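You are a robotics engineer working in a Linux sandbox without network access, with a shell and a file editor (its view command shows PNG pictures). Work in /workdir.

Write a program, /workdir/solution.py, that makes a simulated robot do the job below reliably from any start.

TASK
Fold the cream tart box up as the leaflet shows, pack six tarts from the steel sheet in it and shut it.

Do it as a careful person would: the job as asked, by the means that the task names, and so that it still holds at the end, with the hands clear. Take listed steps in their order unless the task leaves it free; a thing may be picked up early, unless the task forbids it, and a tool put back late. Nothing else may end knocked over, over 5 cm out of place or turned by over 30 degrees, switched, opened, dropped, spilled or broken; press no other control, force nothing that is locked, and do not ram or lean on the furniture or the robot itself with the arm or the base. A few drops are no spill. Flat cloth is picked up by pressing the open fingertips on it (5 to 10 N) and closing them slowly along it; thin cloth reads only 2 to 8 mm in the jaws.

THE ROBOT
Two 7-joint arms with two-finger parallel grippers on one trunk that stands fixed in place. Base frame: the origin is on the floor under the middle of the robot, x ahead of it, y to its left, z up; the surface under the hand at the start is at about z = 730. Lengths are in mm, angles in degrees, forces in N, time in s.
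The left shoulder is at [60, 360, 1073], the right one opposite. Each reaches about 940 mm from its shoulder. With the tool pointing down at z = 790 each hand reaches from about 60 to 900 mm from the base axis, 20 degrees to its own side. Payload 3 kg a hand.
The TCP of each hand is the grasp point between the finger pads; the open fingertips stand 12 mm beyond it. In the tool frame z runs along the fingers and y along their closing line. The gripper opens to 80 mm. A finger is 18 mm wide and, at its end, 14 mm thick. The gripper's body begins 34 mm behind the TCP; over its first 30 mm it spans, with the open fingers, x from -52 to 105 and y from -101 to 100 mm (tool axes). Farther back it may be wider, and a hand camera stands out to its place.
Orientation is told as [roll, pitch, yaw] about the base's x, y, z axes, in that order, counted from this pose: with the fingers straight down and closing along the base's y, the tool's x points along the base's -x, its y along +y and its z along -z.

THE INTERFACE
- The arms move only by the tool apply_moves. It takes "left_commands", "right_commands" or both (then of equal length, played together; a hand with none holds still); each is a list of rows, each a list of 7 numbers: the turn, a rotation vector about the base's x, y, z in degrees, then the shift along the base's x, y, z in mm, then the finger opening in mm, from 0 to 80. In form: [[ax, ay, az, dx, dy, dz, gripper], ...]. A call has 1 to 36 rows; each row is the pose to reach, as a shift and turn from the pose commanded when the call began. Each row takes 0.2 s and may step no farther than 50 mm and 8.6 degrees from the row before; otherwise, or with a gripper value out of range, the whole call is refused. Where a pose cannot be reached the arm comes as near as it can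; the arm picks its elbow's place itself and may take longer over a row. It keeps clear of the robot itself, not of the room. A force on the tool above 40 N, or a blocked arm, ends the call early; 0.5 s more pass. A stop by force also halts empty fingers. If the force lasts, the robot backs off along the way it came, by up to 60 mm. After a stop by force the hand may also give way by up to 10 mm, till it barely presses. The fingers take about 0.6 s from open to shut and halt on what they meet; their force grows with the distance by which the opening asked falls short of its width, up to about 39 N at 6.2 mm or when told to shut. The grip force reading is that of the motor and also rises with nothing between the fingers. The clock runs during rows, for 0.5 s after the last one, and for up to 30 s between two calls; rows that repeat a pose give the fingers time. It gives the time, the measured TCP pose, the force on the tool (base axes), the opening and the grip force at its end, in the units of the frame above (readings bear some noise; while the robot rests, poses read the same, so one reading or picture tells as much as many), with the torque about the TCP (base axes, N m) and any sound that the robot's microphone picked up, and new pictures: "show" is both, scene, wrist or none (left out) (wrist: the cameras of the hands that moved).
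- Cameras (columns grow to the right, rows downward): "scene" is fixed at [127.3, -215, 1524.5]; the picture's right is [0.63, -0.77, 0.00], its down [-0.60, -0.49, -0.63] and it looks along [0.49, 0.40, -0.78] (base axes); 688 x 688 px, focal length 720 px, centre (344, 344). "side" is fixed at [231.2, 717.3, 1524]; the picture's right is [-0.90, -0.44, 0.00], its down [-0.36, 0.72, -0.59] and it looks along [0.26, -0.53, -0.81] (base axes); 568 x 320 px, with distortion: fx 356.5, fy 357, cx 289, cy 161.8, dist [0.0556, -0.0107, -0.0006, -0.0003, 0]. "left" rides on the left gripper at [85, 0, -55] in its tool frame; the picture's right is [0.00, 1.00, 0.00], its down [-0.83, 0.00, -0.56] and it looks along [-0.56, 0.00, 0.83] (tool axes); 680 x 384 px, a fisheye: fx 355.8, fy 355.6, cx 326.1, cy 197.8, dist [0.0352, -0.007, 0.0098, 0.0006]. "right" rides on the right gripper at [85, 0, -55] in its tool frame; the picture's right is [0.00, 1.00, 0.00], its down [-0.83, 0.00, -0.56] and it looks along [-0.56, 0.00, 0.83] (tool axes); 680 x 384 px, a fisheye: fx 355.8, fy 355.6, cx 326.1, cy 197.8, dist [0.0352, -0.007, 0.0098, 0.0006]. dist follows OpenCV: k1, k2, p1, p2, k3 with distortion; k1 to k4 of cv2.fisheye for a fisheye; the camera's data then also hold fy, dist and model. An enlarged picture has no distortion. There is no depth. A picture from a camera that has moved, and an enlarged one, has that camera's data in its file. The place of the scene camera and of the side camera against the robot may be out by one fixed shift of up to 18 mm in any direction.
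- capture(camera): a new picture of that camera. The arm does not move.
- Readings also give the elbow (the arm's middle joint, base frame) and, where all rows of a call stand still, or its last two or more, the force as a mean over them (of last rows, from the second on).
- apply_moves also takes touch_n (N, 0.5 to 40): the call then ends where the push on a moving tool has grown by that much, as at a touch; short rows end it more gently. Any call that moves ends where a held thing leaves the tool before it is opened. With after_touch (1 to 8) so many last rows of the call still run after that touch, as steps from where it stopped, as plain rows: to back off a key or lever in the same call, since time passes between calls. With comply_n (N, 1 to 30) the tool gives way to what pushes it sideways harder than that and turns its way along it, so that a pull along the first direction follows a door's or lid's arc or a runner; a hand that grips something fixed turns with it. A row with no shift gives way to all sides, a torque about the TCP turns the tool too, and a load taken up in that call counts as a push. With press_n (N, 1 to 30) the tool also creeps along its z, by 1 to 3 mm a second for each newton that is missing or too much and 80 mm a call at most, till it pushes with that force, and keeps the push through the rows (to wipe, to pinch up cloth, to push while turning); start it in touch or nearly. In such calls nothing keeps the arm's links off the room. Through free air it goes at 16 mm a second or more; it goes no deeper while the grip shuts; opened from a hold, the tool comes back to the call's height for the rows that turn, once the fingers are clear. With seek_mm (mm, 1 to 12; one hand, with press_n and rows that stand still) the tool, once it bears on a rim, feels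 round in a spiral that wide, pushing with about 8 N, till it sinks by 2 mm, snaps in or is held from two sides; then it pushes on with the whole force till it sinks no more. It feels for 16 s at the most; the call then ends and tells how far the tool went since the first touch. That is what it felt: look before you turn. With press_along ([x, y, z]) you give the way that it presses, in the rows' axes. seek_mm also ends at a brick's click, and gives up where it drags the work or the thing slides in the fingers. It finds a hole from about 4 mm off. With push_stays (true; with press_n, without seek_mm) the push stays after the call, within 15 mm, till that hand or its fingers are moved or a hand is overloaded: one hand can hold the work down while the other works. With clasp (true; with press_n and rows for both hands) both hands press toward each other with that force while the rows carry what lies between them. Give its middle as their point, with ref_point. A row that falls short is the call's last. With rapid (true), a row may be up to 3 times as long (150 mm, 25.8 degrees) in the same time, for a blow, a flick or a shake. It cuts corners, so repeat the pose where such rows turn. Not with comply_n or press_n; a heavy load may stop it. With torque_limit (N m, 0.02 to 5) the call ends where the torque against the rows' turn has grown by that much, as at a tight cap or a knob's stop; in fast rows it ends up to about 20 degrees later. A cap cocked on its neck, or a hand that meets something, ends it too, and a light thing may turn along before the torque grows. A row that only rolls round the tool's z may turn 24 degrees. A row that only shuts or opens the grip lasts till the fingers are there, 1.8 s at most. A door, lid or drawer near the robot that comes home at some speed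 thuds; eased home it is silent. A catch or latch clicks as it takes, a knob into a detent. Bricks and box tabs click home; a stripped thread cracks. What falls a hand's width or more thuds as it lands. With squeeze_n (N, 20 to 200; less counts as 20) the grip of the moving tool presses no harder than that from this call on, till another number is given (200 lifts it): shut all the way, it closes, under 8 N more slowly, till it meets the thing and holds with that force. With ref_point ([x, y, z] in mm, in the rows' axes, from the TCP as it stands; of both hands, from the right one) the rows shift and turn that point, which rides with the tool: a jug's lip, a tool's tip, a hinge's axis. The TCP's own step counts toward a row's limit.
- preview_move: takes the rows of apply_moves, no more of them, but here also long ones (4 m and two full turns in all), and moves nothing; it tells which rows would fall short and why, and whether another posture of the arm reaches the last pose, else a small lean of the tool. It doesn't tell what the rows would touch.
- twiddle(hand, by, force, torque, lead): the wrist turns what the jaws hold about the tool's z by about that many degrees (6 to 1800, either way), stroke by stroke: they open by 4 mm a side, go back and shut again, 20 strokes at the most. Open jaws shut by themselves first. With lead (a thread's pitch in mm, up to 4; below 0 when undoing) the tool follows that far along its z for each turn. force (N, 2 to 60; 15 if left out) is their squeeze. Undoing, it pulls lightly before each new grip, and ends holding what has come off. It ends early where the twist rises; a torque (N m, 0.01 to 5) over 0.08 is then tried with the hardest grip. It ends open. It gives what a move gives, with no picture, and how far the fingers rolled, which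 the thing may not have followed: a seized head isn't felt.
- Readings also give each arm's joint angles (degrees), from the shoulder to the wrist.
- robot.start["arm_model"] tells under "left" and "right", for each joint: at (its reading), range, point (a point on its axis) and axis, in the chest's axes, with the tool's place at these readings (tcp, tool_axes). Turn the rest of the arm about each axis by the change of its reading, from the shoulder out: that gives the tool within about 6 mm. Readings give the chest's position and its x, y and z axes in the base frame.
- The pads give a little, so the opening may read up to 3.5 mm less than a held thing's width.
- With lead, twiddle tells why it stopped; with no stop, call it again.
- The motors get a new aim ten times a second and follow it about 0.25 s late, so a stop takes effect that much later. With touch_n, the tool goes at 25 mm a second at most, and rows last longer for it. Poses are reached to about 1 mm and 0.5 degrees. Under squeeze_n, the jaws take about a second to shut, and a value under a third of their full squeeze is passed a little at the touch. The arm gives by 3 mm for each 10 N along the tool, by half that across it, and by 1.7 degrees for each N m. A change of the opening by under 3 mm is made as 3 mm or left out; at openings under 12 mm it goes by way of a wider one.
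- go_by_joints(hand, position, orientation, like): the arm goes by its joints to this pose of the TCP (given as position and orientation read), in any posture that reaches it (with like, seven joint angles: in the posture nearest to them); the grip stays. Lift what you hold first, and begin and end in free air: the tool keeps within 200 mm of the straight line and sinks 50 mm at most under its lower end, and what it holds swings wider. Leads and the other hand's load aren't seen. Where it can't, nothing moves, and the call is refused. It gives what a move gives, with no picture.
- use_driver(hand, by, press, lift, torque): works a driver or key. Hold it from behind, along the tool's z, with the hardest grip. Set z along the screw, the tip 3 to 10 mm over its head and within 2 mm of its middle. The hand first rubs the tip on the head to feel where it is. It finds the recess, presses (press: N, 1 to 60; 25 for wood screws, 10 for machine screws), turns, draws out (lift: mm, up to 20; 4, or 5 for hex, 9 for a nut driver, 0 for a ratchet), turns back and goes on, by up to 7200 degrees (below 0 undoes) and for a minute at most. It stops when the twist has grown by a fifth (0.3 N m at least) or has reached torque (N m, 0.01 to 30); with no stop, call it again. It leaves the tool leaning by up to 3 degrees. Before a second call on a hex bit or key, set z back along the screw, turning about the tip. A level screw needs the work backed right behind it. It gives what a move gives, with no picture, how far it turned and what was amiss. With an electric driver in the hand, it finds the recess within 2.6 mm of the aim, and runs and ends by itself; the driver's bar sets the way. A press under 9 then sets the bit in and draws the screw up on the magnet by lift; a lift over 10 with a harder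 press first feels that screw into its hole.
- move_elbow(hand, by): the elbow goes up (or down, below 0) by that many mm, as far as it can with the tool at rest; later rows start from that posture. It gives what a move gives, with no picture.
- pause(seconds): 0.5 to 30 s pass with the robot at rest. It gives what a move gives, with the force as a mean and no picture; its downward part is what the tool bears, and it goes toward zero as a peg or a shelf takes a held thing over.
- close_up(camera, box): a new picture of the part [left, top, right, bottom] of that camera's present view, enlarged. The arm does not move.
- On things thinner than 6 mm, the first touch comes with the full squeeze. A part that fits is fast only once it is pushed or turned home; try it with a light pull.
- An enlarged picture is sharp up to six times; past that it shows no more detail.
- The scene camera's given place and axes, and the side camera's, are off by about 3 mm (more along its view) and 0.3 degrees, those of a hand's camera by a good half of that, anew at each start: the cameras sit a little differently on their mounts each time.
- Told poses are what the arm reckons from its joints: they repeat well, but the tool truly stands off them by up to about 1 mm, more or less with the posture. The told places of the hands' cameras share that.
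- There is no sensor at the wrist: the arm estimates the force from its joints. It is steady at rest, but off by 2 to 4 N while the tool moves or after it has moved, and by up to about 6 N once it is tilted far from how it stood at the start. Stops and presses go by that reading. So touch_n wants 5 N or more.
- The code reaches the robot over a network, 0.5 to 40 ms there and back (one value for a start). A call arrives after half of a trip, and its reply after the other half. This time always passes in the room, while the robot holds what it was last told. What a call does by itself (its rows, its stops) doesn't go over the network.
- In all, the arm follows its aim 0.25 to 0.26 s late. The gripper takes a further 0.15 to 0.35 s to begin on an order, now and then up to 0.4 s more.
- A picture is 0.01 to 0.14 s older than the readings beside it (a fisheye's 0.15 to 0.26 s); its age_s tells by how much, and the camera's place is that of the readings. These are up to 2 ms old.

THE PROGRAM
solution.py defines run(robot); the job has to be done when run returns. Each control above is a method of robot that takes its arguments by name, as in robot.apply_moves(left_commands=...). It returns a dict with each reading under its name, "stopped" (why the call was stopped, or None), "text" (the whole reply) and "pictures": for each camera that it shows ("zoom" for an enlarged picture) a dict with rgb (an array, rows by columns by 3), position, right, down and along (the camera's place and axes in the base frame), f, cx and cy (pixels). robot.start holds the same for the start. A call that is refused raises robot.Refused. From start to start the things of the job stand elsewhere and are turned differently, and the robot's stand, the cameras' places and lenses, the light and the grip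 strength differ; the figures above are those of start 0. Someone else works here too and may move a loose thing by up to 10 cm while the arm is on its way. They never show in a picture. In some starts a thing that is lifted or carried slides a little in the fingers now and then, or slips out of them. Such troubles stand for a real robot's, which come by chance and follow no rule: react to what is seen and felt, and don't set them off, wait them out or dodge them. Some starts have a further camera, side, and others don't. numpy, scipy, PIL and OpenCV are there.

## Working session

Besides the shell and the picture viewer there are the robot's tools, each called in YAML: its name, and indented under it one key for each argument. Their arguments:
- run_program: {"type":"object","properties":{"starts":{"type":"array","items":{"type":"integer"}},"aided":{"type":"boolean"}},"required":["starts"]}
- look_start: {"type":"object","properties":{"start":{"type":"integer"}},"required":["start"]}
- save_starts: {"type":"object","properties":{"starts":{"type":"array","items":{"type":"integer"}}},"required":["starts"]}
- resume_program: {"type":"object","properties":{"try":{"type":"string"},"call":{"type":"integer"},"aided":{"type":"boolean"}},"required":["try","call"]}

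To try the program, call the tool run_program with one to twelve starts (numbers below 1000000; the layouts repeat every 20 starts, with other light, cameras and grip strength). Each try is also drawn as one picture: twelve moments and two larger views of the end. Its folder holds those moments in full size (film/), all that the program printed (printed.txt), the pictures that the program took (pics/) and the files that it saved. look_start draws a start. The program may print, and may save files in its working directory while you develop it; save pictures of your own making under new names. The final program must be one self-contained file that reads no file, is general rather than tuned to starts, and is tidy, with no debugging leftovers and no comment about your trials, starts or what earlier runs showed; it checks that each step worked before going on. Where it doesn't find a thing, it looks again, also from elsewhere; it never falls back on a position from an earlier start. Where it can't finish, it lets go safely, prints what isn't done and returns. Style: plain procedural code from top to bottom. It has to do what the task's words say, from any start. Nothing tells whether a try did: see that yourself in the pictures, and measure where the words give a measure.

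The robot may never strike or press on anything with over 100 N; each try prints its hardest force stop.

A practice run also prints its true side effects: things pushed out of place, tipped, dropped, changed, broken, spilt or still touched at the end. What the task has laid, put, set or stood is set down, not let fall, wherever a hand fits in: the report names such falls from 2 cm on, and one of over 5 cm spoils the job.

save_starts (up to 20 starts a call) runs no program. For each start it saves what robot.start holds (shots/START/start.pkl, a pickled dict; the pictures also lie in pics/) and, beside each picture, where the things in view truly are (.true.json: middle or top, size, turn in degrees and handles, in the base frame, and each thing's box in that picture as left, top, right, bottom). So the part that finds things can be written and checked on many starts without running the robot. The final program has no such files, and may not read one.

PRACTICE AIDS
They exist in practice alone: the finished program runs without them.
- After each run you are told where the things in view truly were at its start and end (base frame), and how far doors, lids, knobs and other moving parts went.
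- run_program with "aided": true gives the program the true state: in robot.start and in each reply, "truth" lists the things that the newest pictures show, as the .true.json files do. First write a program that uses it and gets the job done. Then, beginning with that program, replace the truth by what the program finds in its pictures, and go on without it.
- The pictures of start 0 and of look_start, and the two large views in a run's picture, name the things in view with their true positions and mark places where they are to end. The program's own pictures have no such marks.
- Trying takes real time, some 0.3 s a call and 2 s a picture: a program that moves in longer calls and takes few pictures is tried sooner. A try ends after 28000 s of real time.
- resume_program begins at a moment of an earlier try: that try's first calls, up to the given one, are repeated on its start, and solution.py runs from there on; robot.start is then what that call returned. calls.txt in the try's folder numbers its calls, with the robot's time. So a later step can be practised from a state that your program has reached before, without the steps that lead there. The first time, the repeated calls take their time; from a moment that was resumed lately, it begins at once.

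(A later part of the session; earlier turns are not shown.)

```bash
cd /workdir; cat src/c_plan.py
```

```text
# ---------------------------------------------------------------- where there is room to work

HAND_BODY = np.array([(x, y, -34) for x in (-32, 32) for y in (-101, 0, 101)]
                     + [(105, -18, -40), (105, 18, -40), (-52, 0, -40)], float)
STAND_FRONT, STAND_TOP = 165.0, 740.0
UPPER_ARM, FOREARM, FOREARM_BEND, WRIST_OFFSET = 326.6, 392.8, 12.1, 88.0
BALL_RADII = np.array([42, 33, 53, 55, 55, 60, 64, 64])
TILTS = (0, 15, 28)
ORIGIN = {'x': 0.0, 'y': 0.0, 'yaw': 0.0}


def leaflet_distance(points):
    x, y, yaw = S['leaflet']
    dx, dy, height = points[..., 0] - x, points[..., 1] - y, points[..., 2] - TABLE
    depth, across = dx * cos(yaw) + dy * sin(yaw), dy * cos(yaw) - dx * sin(yaw)
    return np.maximum(np.maximum(height * sin(20) - depth * cos(20), abs(across) - 210), height - 265)


def sheet_distance(points):
    (x, y), (length, width), yaw = S['sheet']
    dx, dy = points[..., 0] - x, points[..., 1] - y
    along, across = dx * cos(yaw) + dy * sin(yaw), dy * cos(yaw) - dx * sin(yaw)
    return np.maximum(np.maximum(abs(along) - length / 2, abs(across) - width / 2) - 46, (points[..., 2] - TABLE - S['sheet top']) * 3)


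def clearance(points):
    """How far sets of points keep from the leaflet, the sheet with its tarts and the wall."""
    return np.minimum(np.minimum(leaflet_distance(points), sheet_distance(points)), S['wall'] - points[..., 1]).min(-1)


def placed(points, places):
    """Points of the box frame in the base frame, for each of many places (x, y, yaw) of the box."""
    points = np.asarray(points, np.float32)
    x, y, yaw = np.asarray(places, np.float32).T[..., None]
    c, s = cos(yaw), sin(yaw)
    return np.stack(np.broadcast_arrays(x + points[:, 0] * c - points[:, 1] * s,
                                        y + points[:, 0] * s + points[:, 1] * c, points[:, 2] + TABLE), -1)


def box_margin(places):
    """Room around the box as it is folded now, with its base well on the table."""
    corners = np.vstack(list(panel_corners({**S['box'], **ORIGIN}).values()))
    hull = cv2.convexHull(corners[:, :2].astype(np.float32))[:, 0]
    rim = np.vstack([np.linspace(a, b, int(np.linalg.norm(b - a) / 60) + 1, endpoint=False)
                     for a, b in zip(hull, np.roll(hull, -1, 0))])
    points = placed(np.c_[rim, np.zeros(len(rim))], places)
    on_table = placed([(0, 0, 0), (0, 70, 0)], places)[..., 0].min(1) - S['edge'] - 35
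    return np.min([clearance(points), points[..., 0].min(1) - STAND_FRONT, on_table], 0)


def units(vectors):
    return vectors / np.linalg.norm(vectors, axis=-1, keepdims=True)


def dot(a, b):
    return (a * b).sum(-1, keepdims=True)


def arm_shape(hand, tcp, axes, tilt):
    """The arm at each of many hand poses, with its elbow up or tilted outward by an angle.

    Gives the elbow, balls that stand for forearm, wrist and hand, and how far the joints keep from their ends.
    """
    shoulder, down = S['shoulder'][hand], axes[..., 2]
    wrist = tcp + axes @ WRIST
    home = units(shoulder - wrist - down * dot(shoulder - wrist, down))
    swing = np.zeros((len(tcp), 1))
    for step in (45, 22.5, 11, 6, 3, 0):
        back = home * cos(swing) + np.cross(down, home) * sin(swing)
        end, right = wrist + WRIST_OFFSET * back, np.cross(back, down)
        span = np.linalg.norm(end - shoulder, axis=-1, keepdims=True)
        line = (end - shoulder) / span
        level = units(np.cross(Z, line))
        up = np.cross(line, level) * cos(tilt) + level * sin(tilt * SIDE[hand])
        bend = np.degrees(np.arccos(np.clip((span ** 2 + FOREARM ** 2 - UPPER_ARM ** 2) / (2 * span * FOREARM), -1, 1)))
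        forearm = up * sin(bend + FOREARM_BEND) - line * cos(bend + FOREARM_BEND)
        swing -= step * np.sign(dot(forearm, right))
    balls = [end + 86 * right, end + 86 * right + 70 * forearm, end - 15 * right, wrist - 36 * down, wrist + 64 * down,
             end + 230 * forearm, tcp + axes @ (25, 35, -67), tcp + axes @ (25, -35, -67)]
    twist = np.degrees(np.arctan2(dot(axes[..., 0], right), dot(axes[..., 0], back)))
    spare = [715 - span, np.hypot(*(end - shoulder).T[:2])[:, None] - 218, 80 - abs(swing),
             160 - abs(wrapped(twist * SIDE[hand] + 45))]
    return end + FOREARM * (up * sin(bend) - line * cos(bend)), np.stack(balls, 1), np.min(spare, 0)[:, 0]


def stance_margin(stance, places, tilt):
    """Room and reach for the arms, with their hands at poses of the box frame and the left elbow tilted."""
    margins, arms = [], []
    for hand, (tcp, axes, opening) in stance.items():
        fingers = [(0, side * (opening / 2 + 14), TIP[2]) for side in (-1, 1)]
        points = placed(tcp + np.vstack([fingers, HAND_BODY]) @ axes.T, places)
        frame = placed(np.vstack([tcp, tcp + axes.T]), places)
        elbow, balls, spare = arm_shape(hand, frame[:, 0], (frame[:, 1:] - frame[:, :1]).swapaxes(1, 2), tilt * (hand == 'left'))
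        arms.append(balls)
        margins += [clearance(points), np.maximum(points[..., 0] - STAND_FRONT, 3 * (points[..., 2] - STAND_TOP - 10)).min(1) - 20,
                    spare, S['wall'] - elbow[:, 1] - 80,
                    (np.minimum(leaflet_distance(balls), S['wall'] - balls[..., 1]) - BALL_RADII)[:, :6].min(1)]
        if (tcp + axes @ TIP)[2] < 5:
            margins.append(points[:, :2, 0].min(1) - S['edge'])
    if len(arms) == 2:
        apart = np.linalg.norm(arms[0][:, :, None] - arms[1][:, None], axis=-1) - BALL_RADII - BALL_RADII[:, None]
        margins.append(apart.min((1, 2)) - 15)
    return np.min(margins, 0)


def work_margin(stances, places, tilt=0):
    """The least room that the box and the arms have at each place. A stance gives a pose for one or both hands."""
    places = np.asarray(places)
    margins = box_margin(places)
    for stance in stances:
        hopeful = margins > max(min(margins.max(), 0) - 40, -100)
        if hopeful.any():
            margins[hopeful] = np.minimum(margins[hopeful], stance_margin(stance, places[hopeful], tilt))
    return margins


def box_place():
    return np.array([S['box'][name] for name in PLACE])


def lattice(low, high, steps):
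    return np.stack(np.meshgrid(*[np.arange(a, b + 1, s) for a, b, s in zip(low, high, steps)], indexing='ij'), -1)


def tilted_margins(stances, places):
    """Room for the stances at each tilt of the left elbow, where more than 20 mm counts no more and a tilt costs some."""
    return np.array([np.minimum(work_margin(stances, places, tilt), 20) - 0.2 * tilt for tilt in TILTS])


def step_margin(stances, yaws, places):
    """Room for a step with the box's turn in a range, away from places where the arms have fallen short."""
    places = np.asarray(places)
    shunned = [np.linalg.norm((places - place) * [1, 1, 3], axis=1) - 40 for place in S['shunned']]
    turn = 20 + 1.5 * np.minimum(places[:, 2] - yaws[0], yaws[1] - places[:, 2])
    return np.min([tilted_margins(stances, places).max(0), turn, *shunned], 0)


def best_place(stances, later, yaws):
    """A near place with room for the stances, if possible also for the later ones, and how much room that is."""
    places = lattice((S['edge'] + 40, -40, yaws[0] - 10), (S['edge'] + 400, 400, yaws[1] + 10), (15, 15, 5)).reshape(-1, 3)
    for _ in range(2):
        margins = step_margin(stances, yaws, places)
        near_best = margins > margins.max() - 12
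        places, margins = places[near_best], margins[near_best]
        worth = (margins + 0.4 * np.maximum(tilted_margins(later, places).max(0), -20)
                 - 0.02 * np.linalg.norm((places - box_place()) * [1, 1, 3], axis=1))
        place, margin = places[worth.argmax()], margins[worth.argmax()]
        places = place + lattice((-12, -12, -4), (12, 12, 4), (3, 3, 1)).reshape(-1, 3)
    return place, margin


def plan_path(goal, stances):
    """Closely spaced places from the box's own to the goal, along the way that has the most room."""
    start, steps = box_place(), np.array([10, 10, 4.0])
    low = np.minimum(start, goal) - [110, 110, 12]
    places = lattice(low, np.maximum(start, goal) + [110, 110, 12], steps)
    index = np.arange(places[..., 0].size).reshape(places.shape[:3])
    places = places.reshape(-1, 3)
    cost = 1 + (np.maximum(0, 22 - work_margin(stances, places)) / 6) ** 2
    sources, targets, weights = [], [], []
    for step in list(np.ndindex(3, 3, 3))[:13]:
        step = np.array(step) - 1
        a = index[tuple(slice(max(0, -d), n - max(0, d)) for d, n in zip(step, index.shape))].ravel()
        b = index[tuple(slice(max(0, d), n - max(0, -d)) for d, n in zip(step, index.shape))].ravel()
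        sources.append(a)
        targets.append(b)
        weights.append(np.linalg.norm(step) * (cost[a] + cost[b]))
    graph = csr_matrix((np.concatenate(weights), (np.concatenate(sources), np.concatenate(targets))), (len(places),) * 2)
    first, last = (index[tuple(np.round((p - low) / steps).astype(int))] for p in (start, goal))
    toward_goal = dijkstra(graph, directed=False, indices=last, return_predecessors=True)[1]
    nodes = [first]
    while nodes[-1] != last:
        nodes.append(toward_goal[nodes[-1]])
    path = np.vstack([start, places[nodes[1:-1]], goal])
    for _ in range(3):
        path[1:-1] = (path[:-2] + 2 * path[1:-1] + path[2:]) / 4
    return path
```

```bash
cd /workdir; cat src/d_look.py
```

```text
# ---------------------------------------------------------------- keeping track of the box

def parked(hand):
    return above(370, min(S.get('wall', 650) - 155, 600), 340, -90) if hand == 'left' else above(420, -170, 290, 90)


def let_go():
    """Free both hands from whatever they touch and lift them clear. A pinning hand holds the card down till last."""
    for _ in range(3):
        pinning, S['pinning'] = S['pinning'], None
        ways = {}
        for hand in HANDS:
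            position, axes, opening = S['aim'][hand]
            gap = S['reply'][hand + '_finger_gap']
            loose = position, axes, min(gap + 24, 80) if S['reply'][hand + '_finger_force'] > 1 else opening
            rise = max(0, 90 - tip_height(hand))
            ways[hand] = [loose] * 4 + [raised(loose, rise / 5), raised(loose, rise)]
        with suppress(Trouble):
            if pinning:
                move(pinning, [raised((*measured(pinning), 80), CARD - 3 - tip_height(pinning))], mm=2)
                move(OTHER[pinning], ways.pop(OTHER[pinning]), mm=15)
            return move_both(ways, mm=15)


def homeward(hand, position):
    return unit((S['shoulder'][hand] - position) * [1, 1, 0])


def draw_back(hand):
    """Take a hand up and toward its own shoulder, and from there to its parking place."""
    position, axes, opening = S['aim'][hand]
    move(hand, [(position + homeward(hand, position) * back + Z * max(0, height - tip_height(hand)), axes, opening)
                for back, height in ((20, 160), (70, 240))])
    go({hand: parked(hand)}, 280)
    set_posture(hand)


def lift_to(goals):
    """Bring hands to goals high over the table, one by one where they are in each other's way."""
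    for order in ((), HANDS, HANDS[::-1], HANDS):
        try:
            for hand in order:
                draw_back(hand)
            go(goals, 280 if order else 200)
            break
        except Trouble as trouble:
            print('On lifting the hands:', trouble)
            let_go()
    else:
        raise Unfinished('the hands cannot be lifted clear')
    for hand in goals:
        set_posture(hand)


def overview():
    """A picture of the box from each hand, high on either side of it."""
    corners = np.vstack(list(panel_corners(S['box']).values()))
    x, y, _ = (corners.min(0) + corners.max(0)) / 2
    x, y = np.clip(x, 380, 560), np.clip(y, 0, 340)
    lift_to({'left': above(x, y + 135, 280, -90), 'right': above(x, y - 135, 280, 90)})
    S['views'] = [snap(hand) for hand in HANDS]
    return S['views']


def distance_moved(a, b):
    return np.linalg.norm((to_world([(0, -100, 0), (0, 200, 0)], a) - to_world([(0, -100, 0), (0, 200, 0)], b)), axis=1).max()


def sprung_hinges(box):
    """The creases that have been bent and stand at whatever angle they have sprung back to."""
    walls = ['left side', 'right side', 'front wall', 'wall top', 'inner wall'] if box.get('inner wall', 0) < 90 else []
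    return [name for name in walls + ['left wing', 'right wing', 'tuck', 'back wall', 'lid'] if box.get(name, 0) > 3]


def rated_fit(views, guess):
    """The box fitted from a guess: how well the pictures bear it out, whether that is enough, and the box."""
    box, agreeing, spread = fit(views, guess, sprung_hinges(guess), (10, 6, 4, 3))
    doubt = contradiction(views, box)
    return agreeing * (1 - 2 * doubt), agreeing > 60 and spread < 1.5 and doubt < 0.15, box


def locate(choices=({},)):
    """Look where the box is and which of several sets of hinge angles it has. Gives how far it has moved."""
    before = S['box']
    for span in (0, 24, 60, 60):
        views = overview()
        expected = {**before, **choices[0]}
        found = search(views, expected, before['yaw'] + np.arange(-span, span + 1, 4)) if span else expected
        places = [before, fit(views, found)[0]]
        guesses = [scan_hinges(views, place, choices) for place in places]
        if span:
            guesses += [{**place, **choice} for place in places for choice in choices]
        _, enough, S['box'] = max((rated_fit(views, guess) for guess in guesses), key=lambda rating: rating[0])
        if enough:
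            return distance_moved(before, S['box'])
        if not span:
            S['box'] = before
    raise Unfinished('the box cannot be made out')


def confirm_place():
    """Make sure from where the hands are that the box is still where it was seen."""
    views = [snap(hand) for hand in HANDS]
    box, _, spread = fit(views, S['box'], sprung_hinges(S['box']))
    doubted = S.pop('doubted', None)
    confirmed = doubted and distance_moved(doubted, S['box']) < 3
    if not confirmed and (distance_moved(box, S['box']) > 5 + 3 * min(spread, 4) or contradiction(views, box) > 0.35):
        S['doubted'] = S['box']
        raise Trouble('the box seems to have moved')


def hover(stance, height=200, ahead=()):
    """Bring hands to poses just over the box; make sure that it has not moved and that the stances ahead can be reached.

    Where these bring the wrists close, the left elbow is first tilted out of the right arm's way.
    """
    tilt = TILTS[tilted_margins(ahead, [box_place()]).argmax()]
    if tilt:
        position, axes, opening = world(raised(stance['right'], 65))
        aside = position + 90 * homeward('right', position), axes, opening
        go({'left': world(raised(stance['left'], 65)), 'right': aside}, height)
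        set_posture('left', tilt)
        height = 130
    go({hand: world(pose) for hand, pose in stance.items()}, height)
    confirm_place()
    if ahead:
        check_reach(ahead)


def gather_tarts(views):
    """The tarts that the views show, each from the camera that is most nearly over it."""
    sightings = [(np.linalg.norm(tart - view['position'][:2]), tuple(tart)) for view in views for tart in find_tarts(view)]
    tarts = []
    for distance, tart in sorted(sightings):
        if distance < 420 and tart[1] > S['mat end'] - 15 and all(np.linalg.norm(other - tart) > 30 for other in tarts):
            tarts.append(np.array(tart))
    return tarts


def survey():
    """Find the flat blank, the tarts and the bounds of the table, and calibrate the hand cameras on the blank."""
    for x, apart in ((480, 0), (400, -70), (540, 50)):
        lift_to({'left': above(x, 420 + apart, 290, -90), 'right': above(x, -150 - apart, 290, 90)})
        fresh = [snap(hand) for hand in HANDS]
        S['box'] = fit(fresh, search(fresh, ORIGIN, np.arange(-180, 180, 5)))[0]
        if contradiction(fresh, S['box']) < 0.3:
            break
    else:
        raise Unfinished('the blank is not to be seen')
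    for _ in range(3):
        blank = overview()
        x, y, _ = to_world((0, 60, 0))
        x = np.clip(x - 70, 370, 480)
        lift_to({'left': above(x, min(y + 130, 480), 280, -10), 'right': above(x, y - 150, 280, 20)})
        blank += [snap(hand) for hand in HANDS]
        box = calibrate(blank, fit(blank, S['box'])[0])
        if contradiction(blank, box) < 0.1:
            break
        S['mount'] = {hand: np.zeros(7) for hand in HANDS}
        S['box'] = fit(blank[2:], search(blank[2:], box, box['yaw'] + np.arange(-40, 41, 4)))[0]
    S['box'] = box
    views = fresh + blank + [view_of(hand, S['robot'].start['pictures'][hand]) for hand in HANDS]
    find_bounds(views)
    for x, y in ((420, -100), (560, -100), (480, 150)):
        if len(gather_tarts(views)) >= 6:
            break
        lift_to({'left': parked('left'), 'right': above(x, y, 280, 90)})
        views.append(snap('right'))
    tarts = gather_tarts(views)
    if len(tarts) < 4:
        raise Unfinished('the tarts are not to be seen')
    S['sheet'] = cv2.minAreaRect(np.float32(tarts))
    S['sheet top'] = 26
    find_leaflet(views)


# ---------------------------------------------------------------- moving the box

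def on_card(x, y, camera_side):
    return at((x, y, CARD), leaning(camera_side), 14)


def on_side(hand, z=16, opening=None, y=20):
    """Astride the side wall that is nearer to the hand."""
    if opening is None:
        opening = 36 if S['box'].get(hand + ' side', 0) > 70 else 80
    return at((92 * SIDE[hand], y, z), leaning(Y * SIDE[hand]), opening)


SLIDE_GRIPS = [{'left': on_card(*left, left_side), 'right': on_card(*right, right_side)}
               for left, right in (((118, 100), (-118, -103)), ((118, 100), (-20, -150)), ((20, 200), (20, -150)),
                                   ((40, 100), (-118, -103)), ((-20, 100), (-20, -150)))
               for left_side in (X, Y) for right_side in (-X, -Y)]


def along_path(pose, path):
    return [world(pose, dict(zip(PLACE, place))) for place in path]


def slide(goal):
    """Slide the flat blank to a place under the fingertips of both hands."""
    line = np.linspace(box_place(), goal, 6)
    grip = max(SLIDE_GRIPS, key=lambda g: min(work_margin([g], line).min(), 15))
    path = plan_path(goal, [grip])
    hover({hand: raised(pose, 70) for hand, pose in grip.items()})
    move_both({hand: [world(raised(pose, 4))] for hand, pose in grip.items()}, mm=15)
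    move_both({hand: [world(raised(pose, -2.5))] for hand, pose in grip.items()}, mm=1.8)
    move_both({hand: along_path(raised(pose, -2.5), path) for hand, pose in grip.items()}, mm=6, degrees=1.2)
    S['box'] = {**S['box'], **dict(zip(PLACE, goal))}
    move_both({hand: [world(raised(pose, z)) for z in (4, 12, 80)] for hand, pose in grip.items()})


def pinch_side(hand, y=20):
    work(hand, [on_side(hand, y=y)], mm=15)
    work(hand, [on_side(hand, opening=0, y=y)] * 5, squeeze_n=25)
    if S['reply'][hand + '_finger_gap'] < 0.8:
        raise Trouble('the side wall is not between the fingers')


def release_side(hand, y=20):
    work(hand, [on_side(hand, opening=0, y=y)] + [on_side(hand, y=y)] * 4 + [on_side(hand, 90, y=y)], mm=20)


def carry(goal, hands):
    """Take the box by a side wall and lead it over the table to a place."""
    line = np.linspace(box_place(), goal, 6)
    hand = max(hands, key=lambda h: stance_margin({h: on_side(h)}, line, 0).min())
    path = plan_path(goal, [{hand: on_side(hand)}])
    lift_to({OTHER[hand]: parked(OTHER[hand])})
    hover({hand: on_side(hand, 75)})
    pinch_side(hand)
    move(hand, along_path(on_side(hand, 17.5, 0), path), mm=12, degrees=4)
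    S['box'] = {**S['box'], **dict(zip(PLACE, goal))}
    release_side(hand)


def make_room(stances, later, yaws):
    """Move the box, if need be, to where the hands have room for their stances."""
    for attempt in range(5):
        room = step_margin(stances, yaws, [box_place()])[0] + 2 * attempt
        if room >= 5:
            return
        goal, best = best_place(stances, later, yaws)
        if room >= best - 5:
            return
        upright = [hand for hand in HANDS if S['box'].get(hand + ' side', 0) > 36]
        if upright:
            carry(goal, upright)
        else:
            slide(goal)
        locate()
```

```bash
cd /workdir; cat src/e_fold.py
```

```text
# ---------------------------------------------------------------- folding

def press_down(hand, pin, newtons=24):
    """Pin the card to the table."""
    work(hand, [raised(pin, 3)], mm=15)
    S['pinning'] = hand
    idle = reading(hand, 'contact_force')[2]
    depth = 0.29 * newtons
    work(hand, [raised(pin, -depth)], mm=2.1)
    force = max(reading(hand, 'contact_force')[2] - idle, 1)
    work(hand, [raised(pin, -depth * np.clip(newtons / force, 1, 2))], mm=2.1)
    S['pinned at'] = measured(hand)[0]


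def follow_pin(hand):
    """Allow for the card having slid as far as the pinning hand has given way."""
    (dx, dy, _), S['pinned at'] = measured(hand)[0] - S['pinned at'], measured(hand)[0]
    S['box'] = {**S['box'], 'x': S['box']['x'] + dx, 'y': S['box']['y'] + dy}


def lift_off(hand, pin):
    """Take the pinning hand off the card and raise both hands clear of it."""
    work(hand, [raised(pin, 4)], mm=4)
    S['pinning'] = None
    let_go()


def skim_height(hand, pose, gap):
    """Feel for the table under a pose of height 0. Gives the aim at which the fingertips clear it by a gap."""
    work(hand, [raised(pose, 2.5)], mm=15)
    work(hand, [raised(pose, -2.2)], mm=0.7)
    z = tip_height(hand) + gap
    work(hand, [raised(pose, z)] * 3)
    return 2 * z - tip_height(hand)


def push_edge(hand, pose, out):
    """From a pose at an edge, push on it with about 17 N. Gives how far the aim then lies beyond the edge."""
    idle = box_force(hand) @ out
    for depth in (7, 9, 11, 13):
        work(hand, [(pose[0] - out * depth, *pose[1:])], mm=2.2)
        if box_force(hand) @ out - idle > 15:
            break
    return depth


def flap(name, hand, crease, out, length, opening, top, hold, pin):
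    """A flap that one hand bends to an angle and holds there for some seconds, while the other pins the card."""
    return {'name': name, 'hand': hand, 'crease': np.array([*crease, 0.0]), 'out': out, 'length': length,
            'opening': opening, 'top': top, 'hold': hold, 'pin': pin}


def pin_at(x, y, camera_side, lean=0):
    return at((x, y, CARD), leaning(camera_side, lean), 80, (9 * np.sign(lean), 0, TIP[2]))


SIDES = [flap('left side', 'left', (91.5, 25), X, 45, 60, 147, 20, pin_at(-62, -40, -X, 18)),
         flap('right side', 'right', (-91.5, -25), -X, 45, 60, 147, 20, pin_at(62, 40, X))]
WINGS = [flap('left wing', 'left', (86.6, 205), X, 37, 36, 155, 12, pin_at(-58, 205, -X, 18)),
         flap('right wing', 'right', (-86.6, 205), -X, 37, 36, 155, 12, pin_at(64, 230, X, 18))]
TUCK = flap('tuck', 'left', (0, 264.5), Y, 36.5, 60, 116, 12, pin_at(0, 133, -Y, 20))
BACK = flap('back wall', 'left', (0, 76.5), Y, 188, 60, 90, 8, on_side('right', 12, 0, -25))


def by_flap(part, distance, z, lean=0):
    """The inner edges of the fingertips at a distance out from a flap's crease and at a height."""
    return at(part['crease'] + part['out'] * distance + Z * z, leaning(part['out'], lean), part['opening'], TIP_FRONT)


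def under_flap(part, angle, overlap=9):
    """The fingers behind the edge of a flap that stands at an angle."""
    lean = min(15, 178 - angle)
    slope, length = max(angle, 90 - lean), part['length']
    if angle < 90:
        overlap = min(overlap, (length * sin(angle) - 2 - 18 * sin(lean)) / sin(slope))
    return by_flap(part, length * cos(angle) + CARD / 2 * sin(angle) - overlap * cos(slope),
                   length * sin(angle) + CARD / 2 * (1 - cos(angle)) - overlap * sin(slope), lean)


def pinned(hand, pin, poses):
    """The stances of a fold: a hand at each of its poses while the other is on the card, and lifted before and after."""
    return ([{hand: poses[0], OTHER[hand]: raised(pin, 75)}] + [{hand: pose, OTHER[hand]: pin} for pose in poses]
            + [{hand: poses[-1], OTHER[hand]: raised(pin, 85)}])


def flap_stances(part):
    edge = part['length'] + 5
    return pinned(part['hand'], part['pin'], [by_flap(part, edge, 75), by_flap(part, edge, 0), by_flap(part, edge, 7, 15),
                                              under_flap(part, part['top']), by_flap(part, 26, 85)])


def fold_flap(part):
    """Push on the flap's edge and lift it by friction, get under it, bend it well over and hold it."""
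    hand, pinning, length = part['hand'], OTHER[part['hand']], part['length']
    hover({hand: by_flap(part, length + 5, 75), pinning: raised(part['pin'], 72)}, ahead=flap_stances(part))
    press_down(pinning, part['pin'])
    z = skim_height(hand, by_flap(part, length + 5, 0), 0.7)
    depth = push_edge(hand, by_flap(part, length, z), part['out'])
    work(hand, [by_flap(part, length * cos(angle) - depth, z + length * sin(angle), min(15, 2.3 * angle))
                for angle in np.r_[1, 2.5, 4, 6, 8, 11:56:4, 55, 55, 55, 55, 55]])
    work(hand, [by_flap(part, length * cos(angle) + out, length * sin(angle), 15) for angle, out in ((48, -5), (42, 2), (30, 8))]
         + [by_flap(part, length + 7, 7, 15)], mm=5)
    follow_pin(pinning)
    work(hand, [by_flap(part, length - 3, 6.5, 15)], mm=3)
    work(hand, [under_flap(part, angle) for angle in np.r_[24:61:4, np.linspace(67, part['top'], 13)]])
    pause(part['hold'])
    work(hand, [under_flap(part, angle) for angle in np.linspace(part['top'] - 10, 70, 8)]
         + [by_flap(part, 22, 45, 8), by_flap(part, 26, 75)])
    lift_off(pinning, part['pin'])


def ear(side, end, hand, pin):
    return {'name': f'{side} {end} ear', 'hand': hand, 'x': SIDE[side], 'y': 1 if end == 'back' else -1, 'pin': pin}


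EARS = [ear('right', 'back', 'right', pin_at(25, 240, Y, 20)), ear('left', 'back', 'left', pin_at(-64, -107, -X)),
        ear('right', 'front', 'right', pin_at(64, 170, X)), ear('left', 'front', 'right', pin_at(64, 170, X))]


# An ear's angle, and how far in from the side and out from the ear's crease the fingertips then are.
EAR_WAY = np.array([(-25, -25, 45), (-10, -20.4, 59), (6, -5, 59.4), (25, 9, 55), (48, 22, 46), (62, 27, 39), (74, 31.5, 32.7),
                    (86, 33.5, 26), (105, 32.5, 17.8), (120, 29, 11.5), (135, 23.5, 6.1), (143, 20.5, 3.7)]).T


def behind_ear(part, angle, z=14):
    """The nearly shut fingers behind an ear that is turned in by an angle."""
    inward, outward = (np.interp(angle, EAR_WAY[0], way) for way in EAR_WAY[1:])
    axes = leaning(-X, -part['x'] * np.interp(angle, [50, 90], [20, 0]))
    return at((part['x'] * (91.5 - inward), part['y'] * (73.5 + outward), z), axes, 4)


def ear_stances(part):
    turning = [behind_ear(part, angle) for angle in (-15, 10, 50, 90, 138)]
    return pinned(part['hand'], part['pin'], [behind_ear(part, -25, 80), *turning, behind_ear(part, 62, 85)])


def fold_ear(part):
    hand, pinning = part['hand'], OTHER[part['hand']]
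    hover({hand: behind_ear(part, -25, 80), pinning: raised(part['pin'], 72)}, ahead=ear_stances(part))
    press_down(pinning, part['pin'], 16)
    work(hand, [behind_ear(part, -25)], mm=15)
    work(hand, [behind_ear(part, angle) for angle in np.r_[-10:138:10, 138]])
    pause(8)
    work(hand, [behind_ear(part, angle) for angle in np.r_[125:62:-15, 62]] + [behind_ear(part, 62, 75)])
    lift_off(pinning, part['pin'])


FRONT_PIN = pin_at(58, 98, X)
FRONT_CREASE, FRONT_EDGE = -76.5, -170.2


def by_front(x, y, z, lean=0, opening=38):
    """The outer face of the finger that is nearer to the box, at its tip."""
    return at((x, y, z), rot(X, lean) @ leaning(-X), opening, (0, opening / 2 + 14, TIP[2]))


def front_stances():
    return pinned('right', FRONT_PIN, [by_front(-18, FRONT_EDGE - 14, 80, 0, 14), by_front(-18, FRONT_EDGE - 8, 0, 0, 14),
                                       by_front(-68, FRONT_EDGE - 14, 5.5), rolling(90, 20), rolling(90, 55),
                                       by_front(-68, -38, 10), pinching(-74, 90, 30)])


def lift_front_edge():
    z = skim_height('right', by_front(-18, FRONT_EDGE - 4, 0, 0, 14), 0.6)
    radius = FRONT_CREASE - FRONT_EDGE - push_edge('right', by_front(-18, FRONT_EDGE, z, 0, 14), -Y)
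    work('right', [by_front(-18, FRONT_CREASE - np.sqrt(radius ** 2 - h ** 2), z + h, min(10, 1.8 * h), 14)
                   for h in (0.7, 2, 3.5, 5.5, 8, 11, 14, 18, 22, 26, 30, 35, 40, 45, 50)])
    work('right', [by_front(-18, FRONT_CREASE - np.sqrt(93.8 ** 2 - h ** 2), h - 9, 10, 14) for h in (45, 35, 25)]
         + [by_front(-18, FRONT_EDGE - 8, 6, 10, 14)], mm=8)


def rolling(wall, curl):
    """The fingertip near the inner wall's end, with the front wall at an angle and the rest curled in by another."""
    return by_front(-68, FRONT_CREASE - 45.2 * cos(wall) - 40 * cos(wall + curl) - CARD / 2 * sin(wall + curl),
                    1.5 + 45.2 * sin(wall) + 40 * sin(wall + curl) - CARD / 2 * cos(wall + curl), 10)


def propping(wall):
    """The rear finger behind the front wall at an angle, with the other finger over the curled inner wall."""
    place = (-68, FRONT_CREASE - 38 * cos(wall) - CARD / 2 * sin(wall), 1.5 + 38 * sin(wall))
    return at(place, rot(X, 10 + 0.7 * (90 - wall)) @ leaning(-X), 38, (0, -19, TIP[2]))


def rolling_way(curl):
    """Poses that raise the front wall and turn the inner wall down, from as far as it is curled already."""
    down = [(h, np.interp(h, [15, 37], [0, 10])) for h in (53, 49, 45, 41, 37, 33, 29, 25, 20, 15, 10)]
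    if curl > 90:
        return ([raised(propping(42), 45)] + [propping(a) for a in range(42, 91, 6)]
                + [by_front(-68, np.interp(h, [25, 45], [-36, -28]), h, lean) for h, lean in down[2:]])
    outside = by_front(-68, FRONT_EDGE - 14, 5.5)
    if curl < 15:
        up = [by_front(-68, FRONT_CREASE - 96.5 * cos(a) - CARD / 2 * sin(a) + 1.5, max(5.5, 96.5 * sin(a) - 9.5),
                       np.interp(a, [10, 30], [0, 10])) for a in np.r_[6:51:4, 55:91:5]]
    else:
        up = [rolling(a, min(curl, 70)) for a in np.linspace(10, 90, 17)]
    return ([opened(outside, 14), outside, outside] + up + [rolling(90, a) for a in np.arange(7.5, 76, 7.5) if a > curl]
            + [by_front(-68, -38.5, h, lean) for h, lean in down])


def pinching(y, z, opening):
    return at((-68, y, z), leaning(-X), opening)


def roll_front():
    """Raise the front wall, roll the inner wall over the ears, pinch it shut and stroke its tabs down into the slots."""
    box = S['box']
    hover({'right': by_front(-18, FRONT_EDGE - 14, 80, 0, 14), 'left': raised(FRONT_PIN, 75)}, ahead=front_stances())
    press_down('left', FRONT_PIN)
    if box.get('front wall', 0) < 20:
        lift_front_edge()
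    work('right', rolling_way(box.get('wall top', 0) + box.get('inner wall', 0)), mm=15, soft=2)
    work('right', [pinching(-65.5, 10, 25)] * 4, soft=2, squeeze_n=200)
    for z in (10, 12, 14, 16, 18, 18):
        gap = S['reply']['right_finger_gap']
        if gap > 14:
            work('right', [pinching(-79.8 + gap / 2, z, gap - 7)] * 4, soft=2)
    work('right', [pinching(-73.5, 16, 0)] * 4, soft=2)
    work('right', [pinching(-73.5, 15, 7.5)] * 3, soft=2)
    work('right', [pinching(-73.5, 3.5, 7.5)], mm=1.5, soft=2)
    work('right', [pinching(-74, 6, 30)] * 4 + [pinching(-74, 25, 30)], mm=15)
    lift_off('left', FRONT_PIN)


def on_rim(z):
    return at((0, -70, z), leaning(-Y), 80)


def press_front():
    """Press the rolled wall down over both its tabs."""
    hover({'right': on_rim(80)})
    work('right', [on_rim(53)], mm=15)
    work('right', [on_rim(39)] * 3, mm=1.5)
    work('right', [on_rim(53)], mm=4)
    work('right', [on_rim(90)], mm=20)


def back_stances():
    return pinned('left', BACK['pin'], [by_flap(BACK, 215, 75), by_flap(BACK, 215, 0), by_flap(BACK, 203, 12, 15),
                                        under_flap(BACK, 90, 15), by_flap(BACK, 205, 215, 15)])


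def raise_back():
    """Lift the lid at its far end and swing it up with the back wall, while the other hand holds a side."""
    hover({'left': by_flap(BACK, 215, 75), 'right': on_side('right', 80, y=-25)}, ahead=back_stances())
    pinch_side('right', -25)
    work('right', [BACK['pin']], mm=1.5)
    z = skim_height('left', by_flap(BACK, 215, 0), 1.2)
    work('left', [by_flap(BACK, 194, z)], mm=6)
    work('left', [by_flap(BACK, 185.4, z)], mm=2.2)
    work('left', [by_flap(BACK, 185.4 * cos(angle), z + 185.4 * sin(angle), min(15, 2 * angle))
                  for angle in np.r_[0.4, 1, 2, 3, 4, 6, 8, 10:41:3]])
    work('left', [by_flap(BACK, 185.4 * cos(angle), z + 185.4 * sin(angle), 15) for angle in (35, 30, 25, 20, 15, 10, 6)]
         + [by_flap(BACK, 203, 12, 15)])
    work('left', [under_flap(BACK, angle, 15) for angle in np.r_[8:65:4, 66:91:4]])
    pause(BACK['hold'])
    work('left', [under_flap(BACK, angle, 15) for angle in range(84, 35, -6)] + [by_flap(BACK, 205, 95, 15), by_flap(BACK, 205, 215, 15)])
    release_side('right', -25)
```

```bash
cd /workdir; cat src/f_pack.py src/g_run.py
```

```text
# ---------------------------------------------------------------- packing

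TART_SPOTS = [(-47, 27, -45), (0, 27, 45), (47, 27, 45), (-47, -22, 45), (0, -22, 45), (47, -22, 45)]
TART_GRIP = 40


def over_spot(spot, z, opening=TART_GRIP):
    return at((spot[0], spot[1], z), rot(Z, spot[2]) @ leaning(-Y), opening)


def pack_stances():
    return [{'right': over_spot(spot, 7)} for spot in TART_SPOTS[::2] + TART_SPOTS[-1:]]


def in_box(tart):
    x, y, _ = to_box([*tart, TABLE])
    return abs(x) < 90 and abs(y) < 76


def look_at_tarts():
    """The tarts in the box and those outside it, looked for from further places while some are missing."""
    locate()
    views, (x, y), box = S['views'], S['sheet'][0], S['box']
    for pose in (above(x, y - 70, 250, 90), above(box['x'], box['y'], 220, 90), above(x - 30, y, 280, 0), above(x, y - 170, 280, 90)):
        lift_to({'left': parked('left'), 'right': pose})
        views.append(snap('right'))
        tarts = gather_tarts(views)
        if len(tarts) >= 6:
            break
    return [tart for tart in tarts if in_box(tart)], [tart for tart in tarts if not in_box(tart)]


def finger_outline(pose):
    tcp, axes, opening = pose
    corners = [(across, side * (opening / 2 + out), 0) for across in (-9, 0, 9) for side in (-1, 1) for out in (0, 14)]
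    return tcp + corners @ axes.T


def tart_distance(points, tarts):
    """How far points in the base frame keep from the rims of the tarts."""
    return min((np.linalg.norm(points[..., :2] - tart, axis=-1).min() for tart in tarts), default=999) - 21


def free_spot(inside):
    """An empty spot in the box, shifted as need be so that the tart and the fingers clear the tarts inside."""
    def worth(choice):
        order, dx, dy = choice
        pose = over_spot(np.add(TART_SPOTS[order], (dx, dy, 0)), 7, 45)
        room = min(tart_distance(world(pose)[0], inside) - 21, tart_distance(finger_outline(world(pose)), inside),
                   ((83, 65) - abs(finger_outline(pose)[:, :2] - (0, 2))).min())
        return min(room, 1.5) - 0.02 * np.hypot(dx, dy) - 0.3 * order

    order, dx, dy = max(lattice((0, -14, -14), (5, 14, 14), (1, 2, 2)).reshape(-1, 3), key=worth)
    return np.add(TART_SPOTS[order], (dx, dy, 0))


def next_pick(tarts, wanted):
    """A tart near the box, and a turn of the hand near the wanted one that clears the leaflet, the box and the rest."""
    def worth(choice):
        tart, yaw = choice
        tcp, axes, _ = pose = above(*tart, 9, yaw, 50)
        x, y, _ = to_box(finger_outline(pose)).T
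        room = min(leaflet_distance(tcp + HAND_BODY @ axes.T).min() / 2, np.maximum(abs(x) - 98, -83 - y).min() / 2,
                   tart_distance(finger_outline(pose), [other for other in tarts if other is not tart]))
        return min(room, 8) - 0.02 * abs(yaw - wanted) + 0.07 * tart[1]

    return max(((tart, yaw) for tart in tarts for yaw in np.arange(-15, 166, 7.5)), key=worth)


def with_tart(poses, mm):
    move('right', poses, mm=mm, soft=4)


def pastry_share(view, points):
    return np.mean(sample(view['warmth'], project(camera(view), points), 0) > 1.6)


def tart_is_held():
    """Whether the hand's camera sees pastry where the top of a held tart would be."""
    tcp, axes = measured('right')
    return pastry_share(snap('right'), tcp + lattice((0, -14, 0), (14, 14, 0), (1, 1, 1))[:, :, 0] @ axes.T) > 0.5


def pick_tart(tart, yaw):
    """Look at a tart from close by and take it so lightly that it keeps no dent. Gives the pose where it stood."""
    for _ in range(4):
        go({'right': above(*tart, 45, yaw, 50)}, 70)
        view = snap('right')
        nearest = min(find_tarts(view), key=lambda other: np.linalg.norm(other - tart), default=None)
        if nearest is None or in_box(nearest):
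            raise Trouble('the tart is not where it was seen')
        off, tart = np.linalg.norm(nearest - tart), nearest
        if off < 7:
            break
    else:
        raise Trouble('the tart keeps moving')
    home = above(*tart, 9, yaw, TART_GRIP)
    for side in (-1, 1):
        under_finger = lattice((-11, 26, -1.5), (11, 42, -1.5), (1, 1, 1))[:, :, 0] * (1, side, 1)
        if pastry_share(view, home[0] + under_finger @ home[1].T) > 0.02:
            raise Trouble('another tart lies in the way of the fingers')
    move('right', [opened(raised(home, 24), 50), opened(home, 50)], mm=8)
    for _ in range(3):
        move('right', [opened(home, 50)], squeeze_n=200)
        with_tart([home], 8)
        pause(1.5)
        if TART_GRIP - 2 < S['reply']['right_finger_gap'] < TART_GRIP + 0.2:
            break
    return home


def set_down(pose):
    with_tart([raised(pose, 5), pose], 6)
    move('right', [opened(pose, 45)] * 2)
    move('right', [opened(raised(pose, 68), 45)], mm=15)


def pack_tart(tarts, spot):
    """Carry a tart low over the table and the front wall into the box, or put it back if the box has moved."""
    over = world(over_spot(spot, 58))
    home = pick_tart(*next_pick(tarts, yaw_of('right', over)))
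    x, y, _ = to_box(home[0])
    ahead = world(at((np.clip(x, -60, 60), -125, 58), over_spot(spot, 7)[1], TART_GRIP))
    try:
        if y < -125:
            with_tart([raised(home, 28)], 6)
            with_tart([raised(ahead, -21), ahead], 20)
        else:
            with_tart([raised(home, 49)], 6)
        confirm_place()
        for pose in (over, raised(over, -31), raised(over, -40)):
            if not tart_is_held():
                raise Trouble('the tart has slipped')
            with_tart([pose], 15)
    except Trouble:
        if tart_is_held():
            with_tart([raised(S['aim']['right'], max(0, 58 - tip_height('right'))), raised(home, 49)], 15)
            set_down(home)
        raise
    set_down(raised(over, -51))


# ---------------------------------------------------------------- shutting

def under_lid(angle, overlap):
    """The fingers behind the lid's far end while it swings up, with the back wall lagging behind it."""
    wall, slope = np.interp(angle, [44, 98, 130], [33, 70, 90]), max(angle, 75)
    y = 76.5 + 45 * cos(wall) + 143 * cos(angle) + CARD / 2 * sin(angle) - overlap * cos(slope)
    z = 45 * sin(wall) + 143 * sin(angle) + CARD / 2 * (1 - cos(angle)) - overlap * sin(slope)
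    return at((0, y, z), leaning(Y, 15), 60, TIP_FRONT)


def on_lid(ajar, lever, deeper=0, wall=90, lean=25):
    """The fingertips on top of the lid, at a distance from its crease, while it is ajar by an angle."""
    over = CARD / 2 + 9 * abs(sin(lean - ajar))
    y = 78.7 + 45 * cos(wall) - lever * cos(ajar) + over * sin(ajar)
    z = 1.4 + 45 * sin(wall) + lever * sin(ajar) + over * cos(ajar)
    return at((0, y, z - deeper), leaning(Y, lean), 60)


def lid_way():
    """Poses that swing the lid over the box.

    A lid whose crease is bent already is pushed near that crease, so that its wings do not come down on the ears.
    """
    wall, fold = S['box'].get('back wall', 0), S['box'].get('lid', 0)
    if fold > 35:
        wall, fold = min(wall, 55), min(fold, 55)
        way = [on_lid(180 - a - fold, 14, 0, a, np.interp(a, [55, 90], [40, 25])) for a in np.linspace(wall, 90, 10)]
        return [(way[0][0] + 30 * Y, *way[0][1:])] + way + [on_lid(38, lever) for lever in range(20, 51, 6)]
    return ([under_lid(angle, np.interp(angle, [70, 100], [14, 20])) for angle in np.r_[28:101:4, 105:126:5]]
            + [on_lid(a, np.interp(a, [38, 52], [50, 112]), lean=np.interp(a, [38, 52], [25, 15])) for a in range(52, 37, -1)])


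def on_front(y, z):
    return at((0, y, z), leaning(-Y, 35), 60)


def by_tuck(y, z, lean=20):
    return at((0, y, z), leaning(-Y, lean), 60, TIP_FRONT)


def shut_stances():
    return ([{'left': under_lid(angle, 14), 'right': on_front(-78, 43)} for angle in (28, 80, 125)]
            + [{'left': on_lid(38, 50), 'right': by_tuck(-105, 100)}, {'left': on_lid(12, 50), 'right': by_tuck(-58, 59)},
               {'left': on_lid(0, 50), 'right': at((0, -170, 110), leaning(-Y), 60)}])


def shut_lid():
    """Swing the lid over, guide its tuck in behind the front wall and press it home."""
    way = lid_way()
    hover({'left': raised(way[0], 130), 'right': on_front(-78, 75)}, 220, shut_stances())
    work('right', [on_front(-78, 56)], mm=10)
    work('right', [on_front(-78, 43)], mm=1.5)
    work('left', way[:1], mm=25)
    work('left', way[1:], mm=15)
    work('right', [on_front(-90, 54), by_tuck(-105, 72, 25), by_tuck(-105, 100)], mm=8)
    work('left', [on_lid(ajar, 50) for ajar in range(36, 21, -2)])
    work('right', [by_tuck(-55 - 27 * cos(angle), 100 - 27 * sin(angle)) for angle in range(0, 91, 6)], mm=8)
    angles = range(21, 11, -1)
    move_both({'left': [world(on_lid(ajar, 50, 1)) for ajar in angles],
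               'right': [world(by_tuck(np.interp(ajar, [12, 21], [-58, -55]), np.interp(ajar, [12, 21], [59, 72]))) for ajar in angles]})
    work('right', [by_tuck(-80, 62)], mm=4)
    work('right', [at((0, -170, 110), leaning(-Y), 60)], mm=20)
    work('left', [on_lid(ajar, 50, 3) for ajar in (10, 8, 6, 4, 2, 0)] + [on_lid(0, 50, 4)])
    pause(10)
    work('left', [on_lid(0, 50, -10)], mm=2)
    work('left', [on_lid(0, 50, -100)], mm=20)


# ---------------------------------------------------------------- the job

TRIES = 6
FOLD_YAWS, LID_YAWS = (0, 95), (-5, 15)
LOCKED_FRONT = {'front wall': 89, 'wall top': 84, 'inner wall': 95, 'left side': 89, 'right side': 89}


def attempt(stances, later, yaws, action, *arguments):
    """Make room for a step and run it; where it meets trouble, free the hands. Tells whether it ran through."""
    try:
        make_room(stances, later, yaws)
        action(*arguments)
        return True
    except Trouble as trouble:
        print('Trouble:', trouble)
        if isinstance(trouble, OutOfReach):
            S['shunned'].append(box_place())
        let_go()
        return False


def do_flap(part, least, later, yaws):
    name = part['name']
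    for _ in range(TRIES):
        through = attempt(flap_stances(part), later, yaws, fold_flap, part)
        locate([{name: angle} for angle in (least + 10, least + 20, least, least - 12, 40, 25, 10, 0)])
        if through and S['box'][name] >= least:
            return
    raise Unfinished(f'the {name} does not stay up')


def do_ear(part, later):
    name = part['name']
    for _ in range(TRIES):
        through = attempt(ear_stances(part), later, FOLD_YAWS, fold_ear, part)
        moved = locate([{name: angle} for angle in (82, 40, 20, 0)])
        if through and moved < 12 and S['box'][name] > 60:
            return
    raise Unfinished(f'the {name} is not folded in')


def front_is_up():
    return S['box'].get('front wall') == LOCKED_FRONT['front wall']


def do_front():
    loose = [{'front wall': a, 'wall top': b, 'inner wall': c}
             for a, b, c in ((70, 60, 60), (51, 52, 63), (55, 55, 45), (50, 45, 15), (52, 30, 4), (50, 10, 4), (48, 0, 0),
                             (35, 0, 0), (20, 0, 0), (10, 0, 0), (0, 0, 0))]
    S['clicks'] = 0
    for _ in range(TRIES):
        if not (S['clicks'] and front_is_up()):
            attempt(front_stances(), [], FOLD_YAWS, roll_front)
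            locate([LOCKED_FRONT] + loose)
        if front_is_up():
            through = attempt([{'right': on_rim(45)}], [], (-90, 120), press_front)
            locate([LOCKED_FRONT] + loose)
            if through and S['clicks'] and front_is_up():
                return
    raise Unfinished('the front wall is not locked')


def do_back(later):
    for _ in range(TRIES):
        through = attempt(back_stances(), later, LID_YAWS, raise_back)
        locate([{'back wall': angle, 'lid': 4} for angle in (35, 42, 50, 28, 20, 10, 0)])
        if through and S['box']['back wall'] + S['box']['lid'] > 30:
            return
    raise Unfinished('the back wall does not stay up')


def do_tarts():
    spots = []
    for _ in range(14):
        inside, outside = look_at_tarts()
        if len(inside) >= 6:
            S['sheet top'] = 10
            return
        if outside:
            spot = free_spot(inside + [to_world(filled_spot)[:2] for filled_spot in spots])
            if attempt(pack_stances(), shut_stances(), LID_YAWS, pack_tart, outside, spot):
                spots.append(spot)
    raise Unfinished('not all six tarts are packed')


def do_lid():
    for _ in range(TRIES):
        attempt(shut_stances(), [], LID_YAWS, shut_lid)
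        locate([{'back wall': a, 'lid': b} for a, b in ((88, 92), (84, 76), (75, 62), (63, 50), (58, 30), (50, 10), (35, 4))])
        if S['box']['back wall'] + S['box']['lid'] > 172:
            return
    raise Unfinished('the lid is not shut')


def steps():
    walls = [flap_stances(part) for part in SIDES] + [ear_stances(part) for part in EARS] + [front_stances()]
    lid = back_stances() + pack_stances() + shut_stances()
    return ([(survey,)]
            + [(do_flap, part, 70, sum(walls[i + 1:], []), FOLD_YAWS) for i, part in enumerate(SIDES)]
            + [(do_ear, part, sum(walls[i + 3:], [])) for i, part in enumerate(EARS)]
            + [(do_front,)]
            + [(do_flap, part, 78, flap_stances(WINGS[1]), FOLD_YAWS) for part in WINGS]
            + [(do_flap, TUCK, 54, lid, LID_YAWS), (do_back, lid), (do_tarts,), (do_lid,)])


def begin(robot):
    S.update(robot=robot, reply=robot.start, arms=robot.start['arm_model'], chest=np.array(robot.start['chest position']),
             clicks=0, pinning=None, mat={}, mount={hand: np.zeros(7) for hand in HANDS})
    S['shoulder'] = {hand: S['chest'] + S['arms'][hand]['point'][0] for hand in HANDS}
    S['aim'] = {hand: measured(hand) + (80,) for hand in HANDS}


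def run(robot):
    begin(robot)
    try:
        for action, *arguments in steps():
            S['shunned'] = []
            action(*arguments)
        print('The box is folded, packed and shut.')
    except (Trouble, Unfinished) as reason:
        let_go()
        print('Not done:', reason)
```

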